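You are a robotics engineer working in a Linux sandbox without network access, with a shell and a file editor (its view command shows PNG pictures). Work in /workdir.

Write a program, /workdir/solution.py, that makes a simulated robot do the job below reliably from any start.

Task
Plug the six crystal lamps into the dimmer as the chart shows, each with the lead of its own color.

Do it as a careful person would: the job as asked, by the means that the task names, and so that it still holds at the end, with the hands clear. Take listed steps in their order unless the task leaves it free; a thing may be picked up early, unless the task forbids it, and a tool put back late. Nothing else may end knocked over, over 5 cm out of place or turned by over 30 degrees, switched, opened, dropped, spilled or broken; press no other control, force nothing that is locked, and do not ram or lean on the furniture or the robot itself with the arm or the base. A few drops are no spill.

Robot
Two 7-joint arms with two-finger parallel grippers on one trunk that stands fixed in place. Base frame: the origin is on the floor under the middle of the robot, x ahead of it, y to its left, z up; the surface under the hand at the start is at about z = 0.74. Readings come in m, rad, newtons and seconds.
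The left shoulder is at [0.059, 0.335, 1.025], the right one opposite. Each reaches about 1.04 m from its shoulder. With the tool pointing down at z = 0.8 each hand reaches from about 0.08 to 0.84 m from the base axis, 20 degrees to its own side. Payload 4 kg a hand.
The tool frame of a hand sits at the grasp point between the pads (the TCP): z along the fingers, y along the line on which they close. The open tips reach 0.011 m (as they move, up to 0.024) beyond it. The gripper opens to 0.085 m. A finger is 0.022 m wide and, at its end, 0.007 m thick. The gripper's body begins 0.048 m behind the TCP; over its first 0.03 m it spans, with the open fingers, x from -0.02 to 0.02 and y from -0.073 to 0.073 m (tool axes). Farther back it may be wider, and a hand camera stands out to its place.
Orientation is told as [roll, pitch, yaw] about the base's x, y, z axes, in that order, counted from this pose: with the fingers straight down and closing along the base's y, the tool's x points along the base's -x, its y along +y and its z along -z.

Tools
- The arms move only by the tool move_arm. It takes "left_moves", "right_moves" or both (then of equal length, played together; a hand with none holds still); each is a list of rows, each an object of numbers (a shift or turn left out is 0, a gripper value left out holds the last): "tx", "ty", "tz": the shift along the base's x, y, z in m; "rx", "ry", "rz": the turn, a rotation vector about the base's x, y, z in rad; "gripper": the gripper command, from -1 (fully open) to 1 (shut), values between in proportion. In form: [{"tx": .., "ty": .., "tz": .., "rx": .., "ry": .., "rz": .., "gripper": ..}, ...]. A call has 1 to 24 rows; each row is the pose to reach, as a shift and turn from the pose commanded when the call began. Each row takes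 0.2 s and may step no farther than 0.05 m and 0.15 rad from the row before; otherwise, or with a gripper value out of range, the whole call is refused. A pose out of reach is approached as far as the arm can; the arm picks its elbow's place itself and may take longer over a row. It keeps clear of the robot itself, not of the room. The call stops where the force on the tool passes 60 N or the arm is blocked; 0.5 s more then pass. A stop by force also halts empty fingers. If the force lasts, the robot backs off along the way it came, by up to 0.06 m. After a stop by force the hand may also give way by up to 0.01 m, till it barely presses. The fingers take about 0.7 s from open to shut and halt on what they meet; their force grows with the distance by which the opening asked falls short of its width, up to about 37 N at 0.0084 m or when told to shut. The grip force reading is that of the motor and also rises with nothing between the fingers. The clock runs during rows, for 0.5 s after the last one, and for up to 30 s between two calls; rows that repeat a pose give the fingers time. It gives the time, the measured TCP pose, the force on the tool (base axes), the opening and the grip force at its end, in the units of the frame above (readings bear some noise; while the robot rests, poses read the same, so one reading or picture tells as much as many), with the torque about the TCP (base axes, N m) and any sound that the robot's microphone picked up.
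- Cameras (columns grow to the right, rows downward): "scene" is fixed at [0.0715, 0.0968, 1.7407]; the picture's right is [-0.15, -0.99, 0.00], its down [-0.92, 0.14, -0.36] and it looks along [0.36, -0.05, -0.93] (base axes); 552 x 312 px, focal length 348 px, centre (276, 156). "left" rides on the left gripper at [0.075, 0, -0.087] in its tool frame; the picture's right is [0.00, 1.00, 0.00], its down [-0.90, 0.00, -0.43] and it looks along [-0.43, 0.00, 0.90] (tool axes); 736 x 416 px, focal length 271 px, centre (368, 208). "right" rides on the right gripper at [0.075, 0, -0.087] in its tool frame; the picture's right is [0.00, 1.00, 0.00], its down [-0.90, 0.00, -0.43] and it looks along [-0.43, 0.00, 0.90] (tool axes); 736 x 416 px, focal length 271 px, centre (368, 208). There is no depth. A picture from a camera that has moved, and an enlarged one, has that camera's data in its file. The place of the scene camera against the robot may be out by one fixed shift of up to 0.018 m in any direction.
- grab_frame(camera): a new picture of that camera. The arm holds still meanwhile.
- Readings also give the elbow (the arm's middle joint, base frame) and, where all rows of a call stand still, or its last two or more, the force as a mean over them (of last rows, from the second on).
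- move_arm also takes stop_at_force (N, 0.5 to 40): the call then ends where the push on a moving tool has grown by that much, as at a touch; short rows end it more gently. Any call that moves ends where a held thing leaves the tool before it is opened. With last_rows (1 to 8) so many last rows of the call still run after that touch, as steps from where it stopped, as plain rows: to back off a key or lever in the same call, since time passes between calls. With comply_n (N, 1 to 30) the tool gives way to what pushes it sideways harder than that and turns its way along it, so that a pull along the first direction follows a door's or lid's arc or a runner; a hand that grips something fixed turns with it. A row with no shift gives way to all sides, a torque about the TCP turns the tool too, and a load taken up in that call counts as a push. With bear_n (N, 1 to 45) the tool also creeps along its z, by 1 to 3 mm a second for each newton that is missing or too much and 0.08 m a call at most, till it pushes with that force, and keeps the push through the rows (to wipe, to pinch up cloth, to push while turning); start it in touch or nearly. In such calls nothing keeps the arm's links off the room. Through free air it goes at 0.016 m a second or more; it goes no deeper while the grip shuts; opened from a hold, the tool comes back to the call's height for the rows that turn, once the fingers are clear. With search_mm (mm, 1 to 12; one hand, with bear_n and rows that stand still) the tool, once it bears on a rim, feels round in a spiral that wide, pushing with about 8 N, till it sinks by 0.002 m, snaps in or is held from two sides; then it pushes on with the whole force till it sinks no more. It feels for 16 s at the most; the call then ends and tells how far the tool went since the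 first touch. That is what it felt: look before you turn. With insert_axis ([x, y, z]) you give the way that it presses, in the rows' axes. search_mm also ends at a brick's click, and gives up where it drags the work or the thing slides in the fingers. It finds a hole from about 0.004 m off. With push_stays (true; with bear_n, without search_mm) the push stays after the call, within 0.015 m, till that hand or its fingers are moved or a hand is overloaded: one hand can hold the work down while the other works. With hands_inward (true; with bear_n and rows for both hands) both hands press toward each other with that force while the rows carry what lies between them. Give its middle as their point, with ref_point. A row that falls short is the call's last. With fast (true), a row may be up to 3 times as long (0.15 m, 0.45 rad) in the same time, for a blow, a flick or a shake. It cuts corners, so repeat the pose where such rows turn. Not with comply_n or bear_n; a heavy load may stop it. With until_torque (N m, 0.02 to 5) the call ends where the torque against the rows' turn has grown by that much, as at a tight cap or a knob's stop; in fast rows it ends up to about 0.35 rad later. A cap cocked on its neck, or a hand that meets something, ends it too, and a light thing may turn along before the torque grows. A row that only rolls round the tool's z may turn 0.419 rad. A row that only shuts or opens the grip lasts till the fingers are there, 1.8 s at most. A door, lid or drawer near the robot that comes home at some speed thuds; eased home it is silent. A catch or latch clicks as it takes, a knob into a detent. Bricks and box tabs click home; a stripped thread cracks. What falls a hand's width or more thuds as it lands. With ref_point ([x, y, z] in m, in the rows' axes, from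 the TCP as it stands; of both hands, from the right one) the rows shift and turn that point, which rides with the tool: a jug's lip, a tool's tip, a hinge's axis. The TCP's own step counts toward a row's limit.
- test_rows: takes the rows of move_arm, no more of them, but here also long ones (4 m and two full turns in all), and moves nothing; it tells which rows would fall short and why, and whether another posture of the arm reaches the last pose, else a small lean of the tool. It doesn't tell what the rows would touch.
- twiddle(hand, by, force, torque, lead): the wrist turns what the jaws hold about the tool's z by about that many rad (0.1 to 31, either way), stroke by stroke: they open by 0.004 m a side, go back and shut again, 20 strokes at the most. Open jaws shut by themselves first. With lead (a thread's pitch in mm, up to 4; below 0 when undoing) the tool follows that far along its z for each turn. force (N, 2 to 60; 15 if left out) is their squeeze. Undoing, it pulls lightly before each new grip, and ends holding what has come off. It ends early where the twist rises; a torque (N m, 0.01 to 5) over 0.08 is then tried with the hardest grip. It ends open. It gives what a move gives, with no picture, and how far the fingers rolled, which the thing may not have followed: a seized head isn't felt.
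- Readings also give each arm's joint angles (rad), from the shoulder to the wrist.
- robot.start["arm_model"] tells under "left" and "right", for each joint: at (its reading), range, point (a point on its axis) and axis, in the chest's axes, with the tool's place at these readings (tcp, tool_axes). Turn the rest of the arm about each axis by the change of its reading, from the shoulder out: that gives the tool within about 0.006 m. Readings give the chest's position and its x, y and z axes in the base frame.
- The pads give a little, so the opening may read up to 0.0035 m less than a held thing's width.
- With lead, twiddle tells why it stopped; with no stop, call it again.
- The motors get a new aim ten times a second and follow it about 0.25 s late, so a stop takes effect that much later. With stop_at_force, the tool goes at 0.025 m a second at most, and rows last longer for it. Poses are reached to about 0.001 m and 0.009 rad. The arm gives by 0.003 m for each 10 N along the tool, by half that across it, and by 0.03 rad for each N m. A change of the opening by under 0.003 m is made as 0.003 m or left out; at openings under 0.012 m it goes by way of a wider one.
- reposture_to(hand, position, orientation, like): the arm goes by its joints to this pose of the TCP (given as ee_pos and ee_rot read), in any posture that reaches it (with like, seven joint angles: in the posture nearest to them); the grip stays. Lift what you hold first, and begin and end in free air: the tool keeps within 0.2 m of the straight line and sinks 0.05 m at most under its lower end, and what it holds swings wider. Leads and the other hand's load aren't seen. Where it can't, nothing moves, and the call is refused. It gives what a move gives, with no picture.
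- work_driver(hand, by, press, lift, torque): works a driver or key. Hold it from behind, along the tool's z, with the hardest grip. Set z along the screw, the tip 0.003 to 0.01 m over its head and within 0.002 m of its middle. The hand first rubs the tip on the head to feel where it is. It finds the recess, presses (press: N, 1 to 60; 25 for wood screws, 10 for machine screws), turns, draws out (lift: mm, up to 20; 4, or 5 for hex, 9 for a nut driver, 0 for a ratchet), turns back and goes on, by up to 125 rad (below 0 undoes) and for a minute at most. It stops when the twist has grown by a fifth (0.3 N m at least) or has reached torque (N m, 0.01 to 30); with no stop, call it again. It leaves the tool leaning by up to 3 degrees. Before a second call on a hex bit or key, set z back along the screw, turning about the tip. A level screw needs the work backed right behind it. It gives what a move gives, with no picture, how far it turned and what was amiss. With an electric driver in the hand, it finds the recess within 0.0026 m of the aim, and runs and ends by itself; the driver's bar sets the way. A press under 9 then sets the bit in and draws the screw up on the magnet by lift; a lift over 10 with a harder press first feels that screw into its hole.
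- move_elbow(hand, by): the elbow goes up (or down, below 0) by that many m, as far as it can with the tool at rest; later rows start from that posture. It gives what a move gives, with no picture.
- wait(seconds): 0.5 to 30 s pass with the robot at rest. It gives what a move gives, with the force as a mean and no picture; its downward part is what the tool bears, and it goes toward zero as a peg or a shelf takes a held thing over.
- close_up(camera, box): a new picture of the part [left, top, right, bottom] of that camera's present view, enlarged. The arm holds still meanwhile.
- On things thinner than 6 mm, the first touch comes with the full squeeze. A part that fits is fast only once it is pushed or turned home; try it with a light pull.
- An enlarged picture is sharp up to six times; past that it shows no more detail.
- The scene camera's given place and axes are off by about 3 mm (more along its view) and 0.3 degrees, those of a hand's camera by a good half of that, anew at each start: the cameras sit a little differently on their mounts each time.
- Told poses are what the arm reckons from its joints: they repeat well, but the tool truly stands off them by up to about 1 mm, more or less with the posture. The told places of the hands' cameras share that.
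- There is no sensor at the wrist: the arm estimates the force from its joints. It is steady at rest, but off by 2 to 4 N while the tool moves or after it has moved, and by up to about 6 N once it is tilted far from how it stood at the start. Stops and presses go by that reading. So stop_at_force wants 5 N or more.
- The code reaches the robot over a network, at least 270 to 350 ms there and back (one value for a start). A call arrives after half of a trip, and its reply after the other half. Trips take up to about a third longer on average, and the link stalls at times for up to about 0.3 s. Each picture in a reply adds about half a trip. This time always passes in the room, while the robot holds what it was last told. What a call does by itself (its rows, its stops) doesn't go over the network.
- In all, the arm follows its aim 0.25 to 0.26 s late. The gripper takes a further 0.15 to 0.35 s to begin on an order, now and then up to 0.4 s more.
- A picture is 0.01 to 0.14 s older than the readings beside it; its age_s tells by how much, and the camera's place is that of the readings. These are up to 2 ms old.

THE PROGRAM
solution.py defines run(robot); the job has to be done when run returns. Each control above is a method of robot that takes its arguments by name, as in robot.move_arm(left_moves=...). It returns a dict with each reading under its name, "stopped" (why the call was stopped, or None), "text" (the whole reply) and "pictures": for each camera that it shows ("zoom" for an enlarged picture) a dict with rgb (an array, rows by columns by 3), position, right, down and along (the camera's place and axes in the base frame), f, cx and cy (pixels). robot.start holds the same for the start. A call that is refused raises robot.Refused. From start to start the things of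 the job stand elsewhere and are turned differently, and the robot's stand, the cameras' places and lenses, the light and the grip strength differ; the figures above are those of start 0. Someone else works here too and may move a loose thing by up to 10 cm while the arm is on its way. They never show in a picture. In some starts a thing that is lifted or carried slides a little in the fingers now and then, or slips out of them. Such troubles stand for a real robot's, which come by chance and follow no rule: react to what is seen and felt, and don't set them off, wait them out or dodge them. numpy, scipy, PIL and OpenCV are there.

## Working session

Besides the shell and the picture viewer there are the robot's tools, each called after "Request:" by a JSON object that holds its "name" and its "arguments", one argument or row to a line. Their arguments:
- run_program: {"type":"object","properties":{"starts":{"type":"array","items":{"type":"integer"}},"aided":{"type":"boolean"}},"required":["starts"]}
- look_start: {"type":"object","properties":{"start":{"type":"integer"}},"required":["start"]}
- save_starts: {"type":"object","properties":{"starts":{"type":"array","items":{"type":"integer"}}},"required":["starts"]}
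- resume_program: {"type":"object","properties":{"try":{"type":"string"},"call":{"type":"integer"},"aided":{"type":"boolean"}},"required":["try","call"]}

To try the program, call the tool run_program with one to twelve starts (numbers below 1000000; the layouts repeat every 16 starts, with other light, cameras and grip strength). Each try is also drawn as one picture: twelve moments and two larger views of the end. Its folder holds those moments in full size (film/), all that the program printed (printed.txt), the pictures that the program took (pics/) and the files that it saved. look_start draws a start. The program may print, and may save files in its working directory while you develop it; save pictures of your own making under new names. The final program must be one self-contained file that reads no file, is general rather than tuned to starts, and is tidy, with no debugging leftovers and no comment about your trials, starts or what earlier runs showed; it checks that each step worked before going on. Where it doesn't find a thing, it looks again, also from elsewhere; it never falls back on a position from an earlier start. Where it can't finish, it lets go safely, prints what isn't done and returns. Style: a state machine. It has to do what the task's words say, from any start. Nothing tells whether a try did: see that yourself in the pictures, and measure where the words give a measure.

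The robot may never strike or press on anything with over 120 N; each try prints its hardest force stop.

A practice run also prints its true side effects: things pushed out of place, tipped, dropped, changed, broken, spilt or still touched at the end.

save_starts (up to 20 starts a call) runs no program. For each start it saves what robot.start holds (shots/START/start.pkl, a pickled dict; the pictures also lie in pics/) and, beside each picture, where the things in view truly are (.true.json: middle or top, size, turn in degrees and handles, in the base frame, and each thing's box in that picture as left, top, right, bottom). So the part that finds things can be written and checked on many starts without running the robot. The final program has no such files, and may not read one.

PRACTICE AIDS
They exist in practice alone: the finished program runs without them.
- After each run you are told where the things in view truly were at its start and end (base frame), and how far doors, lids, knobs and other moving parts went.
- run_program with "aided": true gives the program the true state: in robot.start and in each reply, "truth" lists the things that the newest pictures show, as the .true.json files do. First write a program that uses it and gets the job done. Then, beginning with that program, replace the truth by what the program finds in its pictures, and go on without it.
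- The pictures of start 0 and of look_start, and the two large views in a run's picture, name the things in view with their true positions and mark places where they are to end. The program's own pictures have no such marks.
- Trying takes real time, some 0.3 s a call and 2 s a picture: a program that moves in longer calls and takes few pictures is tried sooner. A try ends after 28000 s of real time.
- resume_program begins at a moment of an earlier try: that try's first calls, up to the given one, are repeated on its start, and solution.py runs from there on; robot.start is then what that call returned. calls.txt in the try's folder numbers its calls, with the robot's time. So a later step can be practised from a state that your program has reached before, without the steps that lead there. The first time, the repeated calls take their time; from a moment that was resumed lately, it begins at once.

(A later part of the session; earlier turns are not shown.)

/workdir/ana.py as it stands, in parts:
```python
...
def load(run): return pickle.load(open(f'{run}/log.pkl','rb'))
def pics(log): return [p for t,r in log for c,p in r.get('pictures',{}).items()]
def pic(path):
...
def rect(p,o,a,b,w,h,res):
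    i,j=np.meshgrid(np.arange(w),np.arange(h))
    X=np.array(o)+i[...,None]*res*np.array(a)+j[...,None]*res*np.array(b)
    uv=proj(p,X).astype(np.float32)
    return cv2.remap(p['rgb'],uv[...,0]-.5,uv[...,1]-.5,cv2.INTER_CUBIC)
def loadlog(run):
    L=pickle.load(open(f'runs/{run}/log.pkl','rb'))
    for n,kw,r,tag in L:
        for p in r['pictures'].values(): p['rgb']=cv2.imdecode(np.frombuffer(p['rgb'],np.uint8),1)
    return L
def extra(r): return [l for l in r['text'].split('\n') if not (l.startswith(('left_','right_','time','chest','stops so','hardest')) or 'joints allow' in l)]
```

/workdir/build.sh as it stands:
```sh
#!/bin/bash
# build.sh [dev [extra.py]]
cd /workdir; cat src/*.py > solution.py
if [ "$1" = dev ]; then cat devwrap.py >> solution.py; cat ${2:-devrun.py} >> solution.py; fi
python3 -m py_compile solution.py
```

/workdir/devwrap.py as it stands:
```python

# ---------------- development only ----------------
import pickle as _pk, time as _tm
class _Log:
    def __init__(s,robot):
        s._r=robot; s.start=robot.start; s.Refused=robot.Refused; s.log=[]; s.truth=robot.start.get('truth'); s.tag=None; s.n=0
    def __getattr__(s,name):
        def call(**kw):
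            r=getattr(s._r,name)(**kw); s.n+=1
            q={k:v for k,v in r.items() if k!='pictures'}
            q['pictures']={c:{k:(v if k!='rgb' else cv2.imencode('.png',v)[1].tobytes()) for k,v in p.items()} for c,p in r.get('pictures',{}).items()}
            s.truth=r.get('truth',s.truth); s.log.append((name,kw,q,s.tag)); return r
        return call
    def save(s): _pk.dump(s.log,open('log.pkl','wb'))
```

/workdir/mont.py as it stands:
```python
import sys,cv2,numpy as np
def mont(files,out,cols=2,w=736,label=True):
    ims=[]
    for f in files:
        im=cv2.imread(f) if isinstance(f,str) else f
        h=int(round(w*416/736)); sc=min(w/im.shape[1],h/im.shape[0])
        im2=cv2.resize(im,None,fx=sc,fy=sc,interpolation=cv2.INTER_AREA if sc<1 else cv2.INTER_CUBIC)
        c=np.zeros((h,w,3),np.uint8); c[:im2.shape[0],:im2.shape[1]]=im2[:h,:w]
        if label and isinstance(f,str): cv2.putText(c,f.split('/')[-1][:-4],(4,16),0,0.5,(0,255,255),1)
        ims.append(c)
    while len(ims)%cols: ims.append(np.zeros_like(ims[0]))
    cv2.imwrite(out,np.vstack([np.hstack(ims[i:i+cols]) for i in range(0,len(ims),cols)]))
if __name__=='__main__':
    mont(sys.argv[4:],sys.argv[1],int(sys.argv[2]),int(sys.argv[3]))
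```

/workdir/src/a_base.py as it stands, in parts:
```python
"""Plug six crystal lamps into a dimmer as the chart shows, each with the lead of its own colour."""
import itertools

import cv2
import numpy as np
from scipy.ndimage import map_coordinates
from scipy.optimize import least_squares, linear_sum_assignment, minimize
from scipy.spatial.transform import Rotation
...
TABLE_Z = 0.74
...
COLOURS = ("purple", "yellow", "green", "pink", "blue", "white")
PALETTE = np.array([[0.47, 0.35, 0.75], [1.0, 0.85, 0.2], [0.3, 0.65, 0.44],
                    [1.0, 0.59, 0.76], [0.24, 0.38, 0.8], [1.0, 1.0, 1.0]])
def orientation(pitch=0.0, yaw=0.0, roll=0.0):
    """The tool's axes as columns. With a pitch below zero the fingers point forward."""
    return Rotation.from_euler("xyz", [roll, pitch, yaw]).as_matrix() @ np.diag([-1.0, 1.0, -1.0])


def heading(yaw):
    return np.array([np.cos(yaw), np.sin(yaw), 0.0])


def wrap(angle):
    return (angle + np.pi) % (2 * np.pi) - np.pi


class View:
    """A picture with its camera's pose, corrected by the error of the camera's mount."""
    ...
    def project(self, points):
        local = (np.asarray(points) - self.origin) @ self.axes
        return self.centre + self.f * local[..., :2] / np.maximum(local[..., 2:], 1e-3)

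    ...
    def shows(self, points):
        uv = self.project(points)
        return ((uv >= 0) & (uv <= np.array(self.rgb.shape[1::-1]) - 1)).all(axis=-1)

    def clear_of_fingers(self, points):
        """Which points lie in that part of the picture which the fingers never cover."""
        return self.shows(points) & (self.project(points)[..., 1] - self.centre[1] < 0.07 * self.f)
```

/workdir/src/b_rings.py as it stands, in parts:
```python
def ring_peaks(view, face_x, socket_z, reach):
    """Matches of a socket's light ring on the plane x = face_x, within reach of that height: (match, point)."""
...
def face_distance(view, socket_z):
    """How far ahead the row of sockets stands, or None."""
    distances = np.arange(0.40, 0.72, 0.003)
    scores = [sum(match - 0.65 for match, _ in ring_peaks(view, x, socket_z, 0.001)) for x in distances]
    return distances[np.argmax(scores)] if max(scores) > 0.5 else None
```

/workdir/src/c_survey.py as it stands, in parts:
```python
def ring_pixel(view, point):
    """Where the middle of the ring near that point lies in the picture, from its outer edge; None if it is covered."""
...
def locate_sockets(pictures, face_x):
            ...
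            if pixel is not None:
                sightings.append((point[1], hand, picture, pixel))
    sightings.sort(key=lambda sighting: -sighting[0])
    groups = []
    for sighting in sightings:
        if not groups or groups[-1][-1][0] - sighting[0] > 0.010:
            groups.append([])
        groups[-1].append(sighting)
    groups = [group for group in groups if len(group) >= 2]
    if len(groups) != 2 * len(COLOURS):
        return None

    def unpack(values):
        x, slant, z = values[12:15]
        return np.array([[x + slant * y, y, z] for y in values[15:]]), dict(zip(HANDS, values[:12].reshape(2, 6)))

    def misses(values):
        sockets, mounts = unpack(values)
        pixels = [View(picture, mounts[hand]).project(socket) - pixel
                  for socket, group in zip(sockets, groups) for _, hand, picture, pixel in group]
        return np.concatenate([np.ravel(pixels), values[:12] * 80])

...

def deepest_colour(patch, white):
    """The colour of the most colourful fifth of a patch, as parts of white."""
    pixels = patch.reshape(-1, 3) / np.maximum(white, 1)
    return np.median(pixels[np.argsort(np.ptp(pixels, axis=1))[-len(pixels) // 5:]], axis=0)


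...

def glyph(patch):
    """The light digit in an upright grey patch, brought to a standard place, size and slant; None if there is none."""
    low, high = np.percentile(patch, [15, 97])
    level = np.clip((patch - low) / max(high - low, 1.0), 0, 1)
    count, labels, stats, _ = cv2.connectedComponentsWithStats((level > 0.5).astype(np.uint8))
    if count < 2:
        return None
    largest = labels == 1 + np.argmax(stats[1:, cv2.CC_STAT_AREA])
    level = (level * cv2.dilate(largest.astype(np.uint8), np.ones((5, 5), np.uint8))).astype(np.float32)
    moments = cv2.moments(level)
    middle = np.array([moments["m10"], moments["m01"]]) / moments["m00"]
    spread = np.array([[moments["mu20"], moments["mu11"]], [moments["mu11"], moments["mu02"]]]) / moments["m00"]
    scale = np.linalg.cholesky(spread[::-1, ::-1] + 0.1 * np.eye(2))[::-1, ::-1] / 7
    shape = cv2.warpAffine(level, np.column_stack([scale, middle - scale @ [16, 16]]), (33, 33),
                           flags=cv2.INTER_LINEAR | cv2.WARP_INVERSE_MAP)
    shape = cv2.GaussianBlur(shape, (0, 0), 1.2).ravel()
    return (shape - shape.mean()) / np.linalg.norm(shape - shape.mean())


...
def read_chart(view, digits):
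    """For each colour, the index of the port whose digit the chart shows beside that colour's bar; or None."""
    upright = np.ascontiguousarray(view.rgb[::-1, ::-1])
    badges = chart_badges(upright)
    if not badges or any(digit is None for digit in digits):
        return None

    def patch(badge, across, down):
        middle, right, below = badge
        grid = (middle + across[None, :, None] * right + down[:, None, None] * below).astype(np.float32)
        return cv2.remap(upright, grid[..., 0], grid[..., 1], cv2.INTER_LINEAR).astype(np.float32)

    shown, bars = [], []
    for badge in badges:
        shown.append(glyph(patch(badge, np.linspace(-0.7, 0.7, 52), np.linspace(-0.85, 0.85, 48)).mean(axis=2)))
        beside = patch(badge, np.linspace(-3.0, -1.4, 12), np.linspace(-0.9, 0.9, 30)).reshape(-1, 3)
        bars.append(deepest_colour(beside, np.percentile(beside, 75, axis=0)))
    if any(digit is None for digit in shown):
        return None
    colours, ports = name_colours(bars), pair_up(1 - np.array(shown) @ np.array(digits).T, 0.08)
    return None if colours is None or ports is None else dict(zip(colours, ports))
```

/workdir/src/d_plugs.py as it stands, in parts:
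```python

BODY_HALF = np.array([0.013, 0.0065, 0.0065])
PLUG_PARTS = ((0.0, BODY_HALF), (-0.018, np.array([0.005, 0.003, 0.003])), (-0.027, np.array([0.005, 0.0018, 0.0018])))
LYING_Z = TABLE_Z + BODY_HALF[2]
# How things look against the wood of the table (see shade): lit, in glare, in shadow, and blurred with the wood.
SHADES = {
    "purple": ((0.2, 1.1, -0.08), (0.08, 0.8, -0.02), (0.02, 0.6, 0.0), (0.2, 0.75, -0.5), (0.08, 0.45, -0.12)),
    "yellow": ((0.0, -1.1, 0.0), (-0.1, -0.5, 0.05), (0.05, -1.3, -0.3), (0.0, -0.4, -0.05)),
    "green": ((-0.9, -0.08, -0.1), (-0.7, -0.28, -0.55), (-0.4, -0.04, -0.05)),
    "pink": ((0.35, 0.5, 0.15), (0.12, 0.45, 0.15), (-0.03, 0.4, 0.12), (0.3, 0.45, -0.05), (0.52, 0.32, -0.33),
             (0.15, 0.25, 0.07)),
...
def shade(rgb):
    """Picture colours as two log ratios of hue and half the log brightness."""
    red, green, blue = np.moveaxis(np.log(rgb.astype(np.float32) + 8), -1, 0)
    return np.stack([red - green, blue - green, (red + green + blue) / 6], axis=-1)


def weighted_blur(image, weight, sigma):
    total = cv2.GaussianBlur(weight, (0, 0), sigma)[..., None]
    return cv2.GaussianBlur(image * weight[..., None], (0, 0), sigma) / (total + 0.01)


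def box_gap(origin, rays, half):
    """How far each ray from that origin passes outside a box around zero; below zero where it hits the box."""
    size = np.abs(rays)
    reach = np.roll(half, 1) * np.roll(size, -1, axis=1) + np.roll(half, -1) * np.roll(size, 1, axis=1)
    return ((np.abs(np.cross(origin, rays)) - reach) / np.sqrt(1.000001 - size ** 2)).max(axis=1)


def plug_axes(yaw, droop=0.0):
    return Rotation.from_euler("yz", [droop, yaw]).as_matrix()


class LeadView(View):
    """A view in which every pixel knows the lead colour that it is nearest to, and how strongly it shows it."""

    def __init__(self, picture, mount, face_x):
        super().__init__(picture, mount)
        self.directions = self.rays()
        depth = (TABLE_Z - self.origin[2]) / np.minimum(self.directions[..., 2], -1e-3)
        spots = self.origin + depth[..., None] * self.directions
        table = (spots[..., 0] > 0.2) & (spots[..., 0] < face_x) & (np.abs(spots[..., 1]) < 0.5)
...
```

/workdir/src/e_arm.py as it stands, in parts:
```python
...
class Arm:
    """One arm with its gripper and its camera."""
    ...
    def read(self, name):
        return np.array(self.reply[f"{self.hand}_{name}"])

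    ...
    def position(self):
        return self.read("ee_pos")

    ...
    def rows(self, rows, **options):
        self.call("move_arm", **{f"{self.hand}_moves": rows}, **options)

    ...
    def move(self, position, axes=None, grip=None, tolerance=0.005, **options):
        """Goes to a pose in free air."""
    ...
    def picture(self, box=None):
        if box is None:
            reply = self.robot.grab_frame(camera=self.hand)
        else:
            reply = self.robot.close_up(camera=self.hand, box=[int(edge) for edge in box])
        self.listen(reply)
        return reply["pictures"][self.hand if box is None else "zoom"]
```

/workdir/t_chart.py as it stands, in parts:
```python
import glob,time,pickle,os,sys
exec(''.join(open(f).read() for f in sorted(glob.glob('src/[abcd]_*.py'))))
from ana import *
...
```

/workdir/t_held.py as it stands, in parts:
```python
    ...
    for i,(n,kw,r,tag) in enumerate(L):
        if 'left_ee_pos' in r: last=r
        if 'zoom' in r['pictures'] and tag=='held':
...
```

```bash
cd /workdir
cat > exp.py <<'EOF'
def run(robot):
    np.set_printoptions(precision=1,suppress=True,linewidth=200)
    S=[]; arm=Arm(robot,'left',S); P0=np.array([0.5111,0.0728,0.7922]); R=orientation(-0.15)
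    arm.rows([{}])
    def truth():
        r=robot.close_up(camera='left',box=[268,180,468,293]); t=[t for t in r['truth'] if t['name']=='purple plug' and t['centre'][2]>0.755][0]
        return t['centre'],t['yaw'],t['tilt']
    arm.move(P0+[0,-0.0003,0.0012],R,tolerance=0.0004)
    for i in range(13):
        arm.rows([{'tx':0.002},{'tx':0.002},{'tx':0.002}])
        print((arm.position-P0)*1000,arm.read('ee_rot')*1000,arm.read('ft_force'),arm.read('moment')*100,truth() if i%2==0 else '',S)
        if 'snap' in S: break
EOF
./build.sh dev exp.py; python3 - <<'EOF'
from ana import *
for run in ('006_start0',):
    print(open(f'runs/{run}/printed.txt').read()[:1800])
EOF
```

```text
[0. 0. 0.] [0.5 0.4 0.2] [1.3, 0.9, -2.4] [0.516, 0.255, 0.77] []
[8. 0. 0.] [ 8.1 -0.4  0.2] [2.0, -0.1, 0.2] [0.524, 0.255, 0.77] []
[11.  0.  0.] [10.5 -0.5  0. ] [-0.7, -0.1, 0.1] [0.526, 0.255, 0.77] []
[14.  0.  0.] [12.6  0.1  0.3] [-2.8, 0.8, 0.9] [0.528, 0.255, 0.77] []
[17.  0.  0.] [13.4  0.   0.3] [-5.7, 1.1, 1.9] [0.529, 0.255, 0.77] []
[20.  0.  0.] [15.9  0.2  0.4] [-6.5, 2.6, 1.7] [0.531, 0.255, 0.77] []
[23.  0.  0.] [18.5  0.   0.4] [-7.6, 2.6, 2.3] [0.534, 0.255, 0.77] ['heard: snap']
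[26.  0.  0.] [18.5  0.1  0.5] [-14.1, 1.9, 4.1] [0.534, 0.255, 0.77] []
[29.  0.  0.] [18.6  0.1  0.5] [-17.6, 2.4, 5.6] [0.534, 0.255, 0.77] []
[32.  0.  0.] [18.8  0.   0.3] [-22.6, 2.3, 7.3] [0.534, 0.255, 0.77] []
[35.  0.  0.] [19.   0.   0.1] [-27.5, 1.5, 11.1] [0.534, 0.255, 0.77] []
[19.  0.  0.] [18.7 -0.1 -0.4] [-0.8, 0.9, -1.8] [0.534, 0.255, 0.77] []
[16.  0.  0.] [18.5 -0.2 -0.5] [4.0, 2.1, -2.6] [0.534, 0.255, 0.77] []
[13.  0.  0.] [18.4 -0.1 -0.6] [9.8, 1.7, -6.6] [0.533, 0.255, 0.77] []
[10.  0.  0.] [14.9 -0.1 -0.8] [11.7, 3.7, -5.9] [0.53, 0.255, 0.769] []
[7. 0. 0.] [ 7.4 -0.4  0.2] [2.7, 0.6, -0.9] [0.522, 0.255, 0.77] ['heard: pop']
[4. 0. 0.] [ 4.6 -1.   0.2] [2.5, 1.7, -1.7] [0.52, 0.254, 0.77] []
[0. 0. 0.] [ 0.  -0.2 -0.3] [2.8, 1.3, -1.0] [0.515, 0.255, 0.77] []
[-5.  0.  0.] [-4.8 -0.4  0.6] [2.9, 1.6, -0.5] [0.51, 0.255, 0.77] []
```

Request:
{"name": "resume_program", "arguments": {
  "try": "012_start0",
  "call": 53,
  "aided": true
}}

```text
start 0: the program ran to its end; ended at 104 s after 21 calls; force stops 0; side effects: purple lead b is still touched; picture: runs/014_start0/film.png
truly, at the start (base frame, m): yellow lead middle [0.375, 0.312, 0.743]; yellow plug middle [0.468, 0.383, 0.746], turned -69.0 degrees; yellow plug middle [0.492, 0.32, 0.746], turned -69.0 degrees; purple lead middle [0.259, 0.116, 0.741]; purple plug middle [0.377, 0.117, 0.747], turned -106.0 degrees; purple plug middle [0.358, 0.052, 0.746], turned -106.0 degrees; pink lead middle [0.365, 0.099, 0.743]; pink plug middle [0.483, 0.097, 0.746], turned -107.0 degrees; pink plug middle [0.462, 0.032, 0.746], turned -108.0 degrees; green lead middle [0.37, -0.08, 0.743]; green plug middle [0.474, -0.135, 0.746], turned -101.0 degrees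; green plug middle [0.488, -0.068, 0.746], turned -101.0 degrees; white lead middle [0.273, -0.199, 0.742]; white plug middle [0.39, -0.203, 0.746], turned -75.0 degrees; white plug middle [0.373, -0.138, 0.746], turned -75.0 degrees; blue lead middle [0.377, -0.352, 0.743]
truly, at the end (base frame, m): yellow lead middle [0.375, 0.312, 0.743]; yellow plug middle [0.468, 0.383, 0.746], turned -69.0 degrees; yellow plug middle [0.492, 0.32, 0.746], turned -69.0 degrees; purple lead middle [0.374, 0.051, 0.75]; purple plug middle [0.385, 0.119, 0.746], turned -86.0 degrees; purple plug middle [0.534, 0.072, 0.77], turned -90.0 degrees; pink lead middle [0.365, 0.1, 0.743]; pink plug middle [0.483, 0.097, 0.746], turned -108.0 degrees; pink plug middle [0.462, 0.032, 0.746], turned -108.0 degrees; green lead middle [0.37, -0.08, 0.743]; green plug middle [0.474, -0.135, 0.746], turned -101.0 degrees; green plug middle [0.488, -0.068, 0.746], turned -101.0 degrees; white lead middle [0.273, -0.199, 0.742]; white plug middle [0.39, -0.203, 0.746], turned -75.0 degrees; white plug middle [0.373, -0.138, 0.746], turned -75.0 degrees; blue lead middle [0.377, -0.352, 0.743]
[ 1.7 -0.8  1.3] [  -2. -157.   -3.] [ 1.  -0.2 -0.9] [-2. 32.  3.] ([0.522, 0.072, 0.77], -90.0, 90) []
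[ 3.9 -0.1  1.2] [  -2. -157.   -3.] [ 1.  -1.1 -1.6] [-4. 31. -2.]  []
[ 4.7 -0.8  1.7] [  -2. -155.   -3.] [-1.8 -0.2 -0.4] [-6. 22. -1.] ([0.525, 0.072, 0.771], -90.0, 90) []
[ 5.4 -0.6  1.5] [  -2. -152.   -5.] [-3.8 -0.9 -0.1] [-8. 28. 10.]  []
[ 5.9 -0.6  1.2] [  -2. -150.   -5.] [-5.9 -0.1  1.1] [-19.  26.  12.] ([0.526, 0.072, 0.77], -90.0, 90) []
[7.2 0.  1. ] [   0. -145.   -4.] [-8.4  0.9  1.3] [-14.  33.  17.]  []
[7.7 0.  1.1] [   0. -141.   -4.] [-11.1   0.8   2. ] [-2. 37. 15.] ([0.528, 0.073, 0.77], -90.0, 90) []
[ 8.  -0.2  1.3] [   0. -139.   -4.] [-13.    1.5   3.3] [ 0. 43. 12.]  []
[ 8.8 -0.4  1.3] [   2. -136.   -2.] [-17.8   1.1   4.3] [19. 38. 14.] ([0.529, 0.072, 0.77], -90.0, 89) []
[ 9.2 -0.5  1.3] [   2. -134.   -2.] [-20.4   1.7   6.4] [25. 33. 16.]  []
[13.7 -0.3  1. ] [   0. -139.   -2.] [-15.6   0.8   5. ] [11. 48. 17.] ([0.534, 0.072, 0.77], -90.0, 90) ['snap']
```

```bash
cd /workdir && cat > exp.py <<'EOF'
def run(robot):
    np.set_printoptions(precision=1,suppress=True,linewidth=200)
    S=[]; arm=Arm(robot,'left',S); R=orientation(-0.15); off=R.T@np.array([0.0322,-0.0003,-0.0229])
    arm.rows([{}])
    def truth():
        r=robot.close_up(camera='left',box=[268,180,468,293]); t=[t for t in r['truth'] if t['name']=='purple plug' and t['centre'][2]>0.755][0]
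        return (t['centre']-arm.position)*1000,t['tilt']
    for y,dp,dz in [(.0725,-0.03,0.5),(.0725,-0.03,1.5),(.0725,-0.06,0.5),(.0725,0,1),(.0395,-0.03,1),(.0395,0,1),(.0065,-0.03,1),(.155,-0.03,1),(.255,-0.03,1),(.255,0,1),(.0725,0,0)]:
        R=orientation(-0.15+dp); tip=np.array([0.545,y,0.77+dz/1000]); S.clear()
        arm.move(tip-R@off-0.006*X,R); arm.move(tip-R@off,R,tolerance=0.0004); P0=arm.position; out=[]
        for i in range(11):
            arm.rows([{'tx':0.0025},{'tx':0.0025}]); out.append('%.1f:%.0f'%((arm.position[0]-P0[0])*1000-2,-arm.read('ft_force')[0]))
            if 'snap' in S or arm.read('ft_force')[0]<-22: break
        ok='snap' in S
        arm.rows([{'tx':-0.0025*(i+1)/13*(len(out)+5)} for i in range(13)])
        print(y,dp,dz,' '.join(out),ok,truth())
EOF
./build.sh dev exp.py
```

```text
(no output)
```

Request:
{"name": "resume_program", "arguments": {
  "try": "012_start0",
  "call": 53,
  "aided": true
}}

```text
start 0: the program ran to its end; ended at 294 s after 165 calls; force stops 0; side effects: purple lead b is still touched; picture: runs/015_start0/film.png
truly, at the start (base frame, m): yellow lead middle [0.375, 0.312, 0.743]; yellow plug middle [0.468, 0.383, 0.746], turned -69.0 degrees; yellow plug middle [0.492, 0.32, 0.746], turned -69.0 degrees; purple lead middle [0.259, 0.116, 0.741]; purple plug middle [0.377, 0.117, 0.747], turned -106.0 degrees; purple plug middle [0.358, 0.052, 0.746], turned -106.0 degrees; pink lead middle [0.365, 0.099, 0.743]; pink plug middle [0.483, 0.097, 0.746], turned -107.0 degrees; pink plug middle [0.462, 0.032, 0.746], turned -108.0 degrees; green lead middle [0.37, -0.08, 0.743]; green plug middle [0.474, -0.135, 0.746], turned -101.0 degrees; green plug middle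 [0.488, -0.068, 0.746], turned -101.0 degrees; white lead middle [0.273, -0.199, 0.742]; white plug middle [0.39, -0.203, 0.746], turned -75.0 degrees; white plug middle [0.373, -0.138, 0.746], turned -75.0 degrees; blue lead middle [0.377, -0.352, 0.743]
truly, at the end (base frame, m): yellow lead middle [0.375, 0.312, 0.743]; yellow plug middle [0.468, 0.383, 0.746], turned -69.0 degrees; yellow plug middle [0.492, 0.32, 0.746], turned -69.0 degrees; purple lead middle [0.37, 0.037, 0.747]; purple plug middle [0.388, 0.119, 0.746], turned -73.0 degrees; purple plug middle [0.507, 0.073, 0.769], turned -90.0 degrees; pink lead middle [0.366, 0.101, 0.743]; pink plug middle [0.483, 0.097, 0.746], turned -111.0 degrees; pink plug middle [0.462, 0.032, 0.746], turned -108.0 degrees; green lead middle [0.37, -0.082, 0.743]; green plug middle [0.474, -0.135, 0.746], turned -101.0 degrees; green plug middle [0.488, -0.068, 0.746], turned -101.0 degrees; white lead middle [0.273, -0.199, 0.742]; white plug middle [0.39, -0.203, 0.746], turned -75.0 degrees; white plug middle [0.373, -0.138, 0.746], turned -75.0 degrees; blue lead middle [0.377, -0.352, 0.743]
0.0725 -0.03 0.5 0.7:-1 1.5:2 2.3:6 2.8:9 2.6:14 2.7:17 2.9:23 False (array([  9.9,   0.4, -22.2]), 92)
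0.0725 -0.03 1.5 1.0:-2 2.4:2 3.2:4 3.8:6 4.9:9 5.4:12 5.8:15 6.9:20 11.1:17 True (array([  9.7,  -0.3, -23.5]), 91)
0.0725 -0.06 0.5 -0.2:-1 1.4:2 1.7:6 1.8:10 1.9:13 2.1:18 2.2:22 2.8:25 False (array([  9.5,   0.8, -23. ]), 95)
0.0725 0 1 0.9:-2 1.9:2 3.0:4 4.0:6 4.9:10 5.7:13 6.2:16 7.0:19 11.2:16 True (array([  8.7,   0.2, -22.9]), 91)
0.0395 -0.03 1 0.5:-2 1.8:0 2.8:4 3.9:6 4.8:9 5.3:12 6.1:15 6.8:19 11.1:17 True (array([  9.8,  -0.4, -22.5]), 92)
0.0395 0 1 0.4:-1 1.6:1 2.7:4 3.6:7 4.9:9 5.4:14 6.0:17 6.8:20 10.8:16 True (array([  8.8,   0.2, -23.3]), 90)
0.0065 -0.03 1 -0.3:-0 1.5:2 2.4:4 3.2:9 3.7:13 5.2:14 5.7:18 6.0:20 6.9:24 False (array([  8.2,  -0.4, -23.9]), 95)
0.155 -0.03 1 -0.1:-1 2.2:1 3.0:3 4.1:6 5.1:10 5.6:13 6.0:16 6.3:19 7.5:23 False (array([  8.2,   0.2, -23.3]), 97)
0.255 -0.03 1 0.2:-1 2.3:0 3.1:3 4.0:7 4.9:7 5.3:12 6.1:17 6.5:20 7.3:23 False (array([  9.2,  -0.2, -23.6]), 98)
0.255 0 1 1.0:-1 2.8:-0 4.1:4 4.5:6 5.4:7 6.8:10 7.2:14 7.7:16 8.2:20 8.8:23 False (array([  7.5,   0.6, -23.7]), 95)
0.0725 0 0 0.7:-1 2.8:-0 3.9:2 4.7:5 5.7:8 6.3:12 6.7:15 7.1:20 7.9:22 9.2:25 False (array([  8.2,  -0.9, -23.8]), 97)
```

```bash
cd /workdir
cat > t.py <<'EOF'
import glob,time,pickle,os
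exec(''.join(open(f).read() for f in sorted(glob.glob('src/[abcd]_*.py'))))
from ana import *
from mont import mont
np.set_printoptions(precision=3,suppress=True,linewidth=200)
L=loadlog('012_start1')
P=[(kw['camera'],r['pictures'][kw['camera']]) for n,kw,r,t in L if n=='grab_frame']
F=face_distance(View(P[0][1]),0.77); print(F)
for h,p in P:
    v=View(p); print(h[0],[(round(pt[1]*1000),round(m,2),'' if ring_pixel(v,pt) is not None else 'X') for m,pt in sorted(ring_peaks(v,F,0.77,0.012),key=lambda a:-a[1][1]) if abs(pt[1]+0.06)>0.1].__repr__().replace('np.float32','').replace(", ''",''))
L=loadlog('012_start4'); ims=[]
for i in range(146,160):
    n,kw,r,tag=L[i]
    if n=='move_arm': print(i,r['left_ee_pos'],r['left_ft_force'],r['left_finger_gap'],r['left_elbow'],extra(r))
    elif tag=='near': ims.append(r['pictures']['left']['rgb'][:,:,::-1])
for i in range(249,259):
    n,kw,r,tag=L[i]
    if n=='grab_frame' and tag=='near': ims.append(r['pictures']['right']['rgb'][:,:,::-1])
mont([ims[0],ims[-1]],'v/a.png',2,736)
EOF
python3 t.py
```

```text
0.4960000000000001
r [(306, (0.98)), (206, (0.98)), (105, (0.98)), (-223, (0.98)), (-322, (0.97))]
r [(106, (0.99)), (-224, (0.98)), (-323, (0.97)), (-422, (0.97))]
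r [(106, (0.98)), (-224, (0.97)), (-323, (0.97))]
r [(-224, (0.98)), (-323, (0.98))]
r [(312, (0.93), 'X'), (109, (0.92), 'X'), (-224, (0.98)), (-324, (0.97)), (-422, (0.82))]
r [(-224, (0.97)), (-324, (0.97)), (-423, (0.88), 'X')]
r [(-324, (0.97))]
l [(309, (0.96)), (207, (0.98)), (107, (0.98)), (-223, (0.98))]
l [(208, (0.97)), (107, (0.97)), (-223, (0.97))]
l [(208, (0.98)), (106, (0.97))]
l [(207, (0.97)), (107, (0.98)), (-221, (0.91), 'X'), (-418, (0.93), 'X')]
l [(306, (0.87), 'X'), (206, (0.97)), (106, (0.97))]
l [(206, (0.97))]
147 [0.4725, 0.258, 0.8288] [-0.7, 0.1, -0.7] 0.0227 [0.2337, 0.0861, 1.321] []
149 [0.4698, 0.2582, 0.7897] [-0.2, 0.0, 0.5] 0.0227 [0.257, 0.0838, 1.3042] []
150 [0.47, 0.2585, 0.7703] [1.8, -0.1, 2.9] 0.0227 [0.271, 0.0831, 1.2928] []
151 [0.4693, 0.2576, 0.7704] [0.2, -2.2, 3.3] 0.0133 [0.271, 0.0831, 1.2928] []
152 [0.4701, 0.2585, 0.7998] [-0.8, -0.6, -0.6] 0.0133 [0.2519, 0.0871, 1.3101] []
153 [0.4663, 0.2575, 0.8301] [2.9, -2.0, -5.7] 0.0133 [0.2291, 0.0921, 1.328] []
154 [0.4577, 0.3541, 0.8376] [-0.4, -0.7, 1.1] 0.0 [0.2691, 0.1689, 1.3529] ['heard: thud', 'stopped in row 4 (left hand): the held thing left the tool; the commanded pose is now the measured one']
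155 [0.4575, 0.3544, 0.8795] [0.1, -1.5, 0.2] 0.0 [0.238, 0.17, 1.371] []
156 [0.4666, 0.2995, 1.0408] [1.5, 0.2, 0.4] 0.0227 [0.2449, 0.1621, 1.3629] []
158 [0.4666, 0.2998, 1.0405] [1.2, 0.9, 0.9] 0.0227 [0.2461, 0.1631, 1.3631] []
```

View /workdir/v/a.png

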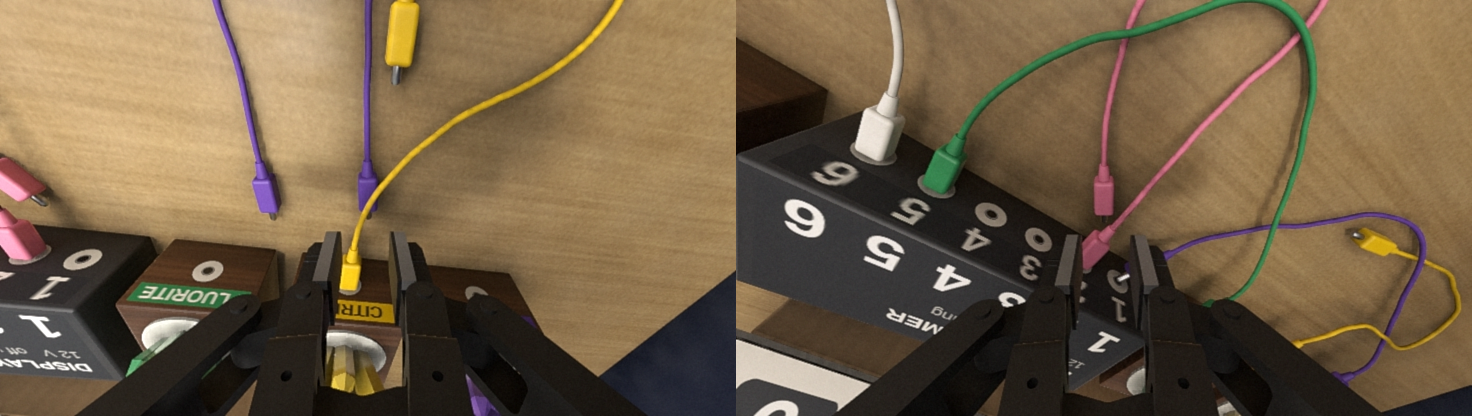

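```bash
cd /workdir
python3 - <<'EOF'
s=open('src/a_base.py').read()
s=s.replace("import itertools\n\n","import itertools\nfrom collections import Counter, namedtuple\n\n").replace("least_squares, linear_sum_assignment, minimize","least_squares, linear_sum_assignment")
open('src/a_base.py','w').write(s)
s=open('src/c_survey.py').read()
s=s.replace('''    groups = [group for group in groups if len(group) >= 2]
''','')
s=s.replace("np.concatenate([np.ravel(pixels), values[:12] * 80])","np.concatenate([np.ravel(pixels), values[:12] * 80, np.full(12, values[14] - socket_z) * 800])")
open('src/c_survey.py','w').write(s)

s=open('src/d_plugs.py').read()
a=s.index("BODY_HALF ="); b=s.index("LYING_Z =")
s=s[:a]+'''Plug = namedtuple("Plug", "misfit colour centre yaw")

# A plug's body, boot and the start of its cord, each as a box: how far ahead its middle lies, and its half sides.
BODY_HALF = np.array([0.013, 0.0065, 0.0065])
PLUG_PARTS = ((0.0, BODY_HALF), (-0.018, np.array([0.005, 0.003, 0.003])),
              (-0.027, np.array([0.005, 0.0018, 0.0018])))
PLUG_REACH = 0.023
CORD_LENGTH = 0.38
'''+s[b:]
a=s.index("class LeadView")
s=s[:a]+'''def patch(centre, yaw, along, across, step=0.001):
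    """A level grid of points. It spans the two ranges along and across that heading, counted from the centre."""
    ahead, aside = np.meshgrid(np.arange(*along, step), np.arange(*across, step), indexing="ij")
    return centre + ahead[..., None] * heading(yaw) + aside[..., None] * heading(yaw + np.pi / 2)


class LeadView(View):
    """A view in which every pixel knows the lead colour that it is nearest to, and how strongly it shows it."""

    def __init__(self, picture, mount, face_x):
        super().__init__(picture, mount)
        self.face_x = face_x
        self.directions = self.rays()
        depth = (TABLE_Z - self.origin[2]) / np.minimum(self.directions[..., 2], -1e-3)
        spots = self.origin + depth[..., None] * self.directions
        table = (spots[..., 0] > 0.2) & (spots[..., 0] < face_x) & (np.abs(spots[..., 1]) < 0.5)
        table &= self.clear_of_fingers(spots)
        seen = shade(cv2.GaussianBlur(self.rgb, (0, 0), 0.6))
        seen -= np.median(seen[table] if table.any() else seen.reshape(-1, 3), axis=0)
        bare = table & (np.linalg.norm(seen[..., :2], axis=2) < 0.12)
        seen -= cv2.resize(weighted_blur(seen[::4, ::4], bare[::4, ::4].astype(np.float32), 5), bare.shape[::-1])
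        core = weighted_blur(seen, 1e5 * np.square(np.square(seen[..., :2]).sum(axis=2)), 1.0)
        kinds = np.array([i for i, shades in enumerate(SHADES.values()) for _ in shades])
        known = np.concatenate(list(SHADES.values())).astype(np.float32)
        self.label = kinds[np.argmax(core @ known.T - 0.5 * np.square(known).sum(axis=1), axis=2)]
        part = (seen * core)[..., :2].sum(axis=2) / (np.square(core[..., :2]).sum(axis=2) + 1e-6)
        self.strength = np.clip(2 * part - 0.6, 0, 1) * (self.label < len(COLOURS))

    def share(self, colour):
        """How much of each pixel is of that colour, and how much of another lead's."""
        own = self.label == COLOURS.index(colour)
        return self.strength * own, self.strength * ~own

    def sample(self, image, points):
        uv = self.project(points)
        return map_coordinates(image, [uv[..., 1], uv[..., 0]], order=1)

    def outline(self, colour, centre, counted=True):
        """A function that compares a plug's outline, at a pose near that centre, with the counted pixels.

        It gives the miss of each pixel and a misfit for the whole, which is near 0.1 for a plug that is there.
        """
        own, other = self.share(colour)
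        offset = centre - self.origin
        distance = np.linalg.norm(offset)
        near = (self.directions @ (offset / distance) > np.cos(0.034 / distance)) & counted
        rays, own, open_to_view = self.directions[near], own[near], 1 - other[near]
        softness = max(0.0005, 0.6 * distance / self.f)

        def compare(position, axes):
            origin, local = (self.origin - position) @ axes, rays @ axes
            gap = np.min([box_gap(origin - ahead * X, local, half) for ahead, half in PLUG_PARTS], axis=0)
            model = 0.5 - 0.5 * np.tanh(gap / (2 * softness))
            weight = open_to_view * (gap < 0.004)
            visible = model @ weight
            misfit = np.square(model - own) @ weight / visible if visible > 0.3 * model.sum() else 1.0
            return (model - own) * open_to_view, misfit
        return compare

    def slide_fit(self, colour, centre, axes, shifts, counted=True):
        """Which of those shifts along its own axis suits a plug near that pose best: (misfit, shift)."""
        compare = self.outline(colour, centre, counted)
        fits = [(*compare(centre + shift * axes[:, 0], axes), shift) for shift in shifts]
        return min(fits, key=lambda fit: np.square(fit[0]).sum())[1:]

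    def plugs(self, colour):
        """The plugs of that colour that seem to lie on the table, the best fit first."""
        step = 0.0015
        grid = patch(LYING_Z * Z, 0.0, (0.24, self.face_x - 0.006), (-0.6, 0.55), step)
        thick = cv2.GaussianBlur(self.sample(self.share(colour)[0], grid), (0, 0), 0.005 / step)
        peaks = (thick > 0.42) & (thick == cv2.dilate(thick, np.ones((11, 11), np.uint8)))
        found = [self.fit_plug(colour, centre) for centre in grid[peaks][np.argsort(-thick[peaks])[:8]]
                 if self.shows(centre + 0.022 * np.array([X, Y, -X, -Y])).all()]
        return sorted((plug for plug in found if plug.misfit < 0.4), key=lambda plug: plug.misfit)

    def fit_plug(self, colour, centre):
        compare = self.outline(colour, centre)

        def misses(pose):
            return compare(np.array([pose[0], pose[1], LYING_Z]), plug_axes(pose[2]))[0]

        rough = min(np.arange(12) * np.pi / 12, key=lambda yaw: np.square(misses([*centre[:2], yaw])).sum())
        fit = min((least_squares(misses, [*centre[:2], yaw], x_scale=[0.001, 0.001, 0.07], max_nfev=12)
                   for yaw in (rough, rough - np.pi)), key=lambda result: result.cost)
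        centre, yaw = np.array([*fit.x[:2], LYING_Z]), wrap(fit.x[2])
        return Plug(compare(centre, plug_axes(yaw))[1], colour, centre, yaw)


class Surroundings:
    """What a view shows around one lying plug: the run of its cord, and everything else that is in the way."""

    def __init__(self, view, plug):
        self.view, self.plug = view, plug
        self.own, other = view.share(plug.colour)
        self.cord = self.trace_cord(other)
        axes = plug_axes(plug.yaw)
        origin, rays = (view.origin - plug.centre) @ axes, view.directions.reshape(-1, 3) @ axes
        itself = (box_gap(origin, rays, BODY_HALF + [0.011, 0.002, 0.002]) < 0).reshape(other.shape).astype(np.uint8)
        barrel = (box_gap(origin - 0.019 * X, rays, np.array([0.006, 0.004, 0.003])) < 0).reshape(other.shape)
        for point, _ in self.cord:
            radius = 0.005 * view.f / np.linalg.norm(point - view.origin)
            cv2.circle(itself, tuple(view.project(point).round().astype(int).tolist()), int(radius) + 1, 1, -1)
        glint = barrel & (view.label == COLOURS.index("white"))
        self.obstacles = (other + self.own * (1 - itself)) * ~glint

    def trace_cord(self, other, step=0.004):
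        """Points along the cord from the boot on, each with the heading that leads from there to the plug."""
        point, yaw = self.plug.centre - PLUG_REACH * heading(self.plug.yaw), self.plug.yaw
        image = self.own + 0.4 * other
        cord = []
        for _ in range(40):
            turns = np.linspace(-0.5, 0.5, 21)
            ways = -np.array([heading(yaw + turn) for turn in turns])
            found = sum(self.view.sample(image, point + length * ways) for length in (step, 2 * step, 3 * step)) / 3
            weights = np.exp(12 * (found - 0.3 * turns ** 2))
            if found.max() < 0.3:
                break
            yaw += turns @ weights / weights.sum()
            point = point - step * heading(yaw)
            point[2] = max(point[2] - 0.0004, TABLE_Z + 0.002)
            cord.append((point, yaw))
        return cord

    def area(self, centre, yaw, along, across):
        """How much of that patch is taken up by obstacles, in square metres. Near the row, cords may hang above it."""
        grid = patch(centre * [1, 1, 0] + TABLE_Z * Z, yaw, along, across)
        hanging = np.clip(0.035 - 0.25 * (self.view.face_x - grid[..., :1]), 0.010, 0.028)
        taken = [self.view.sample(self.obstacles, grid + height * Z) for height in (0.003, 0.5 * hanging, hanging)]
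        return 1e-6 * max(level.sum() for level in taken)

    def covered(self, along):
        """Whether a cord lies over that stretch of the plug."""
        grid = patch(self.plug.centre + BODY_HALF[2] * Z, self.plug.yaw, along, (-0.004, 0.0045))
        return self.view.sample(self.obstacles, grid).sum() > 8
'''
open('src/d_plugs.py','w').write(s)
s=open('src/c_survey.py').read()
s=s.replace("def patch(badge, across, down):","def cut(badge, across, down):").replace("glyph(patch(badge,","glyph(cut(badge,").replace("beside = patch(badge,","beside = cut(badge,")
s=s.replace('''def deepest_colour(patch, white):
    """The colour of the most colourful fifth of a patch, as parts of white."""
    pixels = patch.reshape''','''def deepest_colour(image, white):
    """The colour of the most colourful fifth of an image, as parts of white."""
    pixels = image.reshape''')
s=s.replace('''def glyph(patch):
    """The light digit in an upright grey patch,''','''def glyph(grey):
    """The light digit in an upright grey image,''').replace("np.percentile(patch, [15, 97])","np.percentile(grey, [15, 97])").replace("np.clip((patch - low)","np.clip((grey - low)")
open('src/c_survey.py','w').write(s)
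EOF
cat > t.py <<'EOF'
import glob,time,pickle,os
exec(''.join(open(f).read() for f in sorted(glob.glob('src/[abcd]_*.py'))))
from ana import *
from mont import mont
np.set_printoptions(precision=1,suppress=True,linewidth=200)
ims=[]
for run in ('012_start0','012_start4'):
    L=loadlog(run); cal=pickle.load(open(f'runs/{run}/cal.pkl','rb'))
    for i,(n,kw,r,tag) in enumerate(L):
        if 'left_ee_pos' in r: last=r
        if 'zoom' in r['pictures'] and tag=='held':
            h=kw['camera']; P=np.array(last[h+'_ee_pos']); ro,pi,ya=last[h+'_ee_rot']; R=orientation(pi,ya,ro)
            T=[t for t in r['truth'] if 'plug' in t['name'] and np.linalg.norm(t['centre']-P)<0.04]; c=T[0]['name'][:-5] if T else 'blue'
            v=LeadView(r['pictures']['zoom'],cal['mounts'][h],cal['F'])
            o=(v.origin-P)@R; d=v.directions@R; zz=o[2]+d[...,2]*(0.011-o[0])/np.minimum(d[...,0],-1e-3)
            cnt=zz>0.024
            m,sh=v.slide_fit(c,P+[0.008,0,-0.0232],np.eye(3),np.arange(-0.008,0.008,0.0005),cnt)
            print(i,c,round(m,2),round(8+sh*1000,1),[round((t['centre'][0]-P[0])*1000,1) for t in T],end=' | ')
            im=((PALETTE[np.minimum(v.label,5)]*v.strength[...,None]*(0.5+0.5*cnt[...,None]))*255).astype(np.uint8)[:,130:606,::-1]; ims.append(cv2.resize(im,(238,208),interpolation=cv2.INTER_AREA))
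while len(ims)%6: ims.append(ims[0]*0)
cv2.imwrite('v/a.png',np.vstack([np.hstack(ims[i:i+6]) for i in range(0,len(ims),6)]))
EOF
python3 t.py
```

```text
50 purple 0.3 8.5 [np.float64(9.2)] | 71 white 0.37 8.5 [np.float64(8.7)] | 92 pink 0.72 8.5 [np.float64(10.6)] | 113 blue 0.51 3.0 [] | 134 green 0.7 0.0 [np.float64(10.0)] | 155 yellow 0.34 9.0 [np.float64(11.0)] | 178 white 0.41 9.0 [np.float64(8.2)] | 202 pink 0.3 8.0 [np.float64(9.0)] | 224 purple 0.34 9.0 [np.float64(10.1)] | 50 pink 0.4 3.0 [np.float64(8.2)] | 72 green 0.4 8.5 [np.float64(9.6)] | 94 white 0.33 9.0 [np.float64(8.4)] | 115 yellow 0.3 8.0 [np.float64(8.6)] | 135 blue 0.3 8.5 [] | 168 purple 0.43 9.0 [np.float64(9.9)] | 191 purple 0.32 9.0 [np.float64(9.2)] | 214 white 0.45 9.0 [np.float64(9.2)] | 237 green 0.37 8.5 [np.float64(9.2)] | 259 pink 1.41 15.5 [np.float64(8.0)] | 282 yellow 0.34 8.5 [np.float64(9.0)] | 
```

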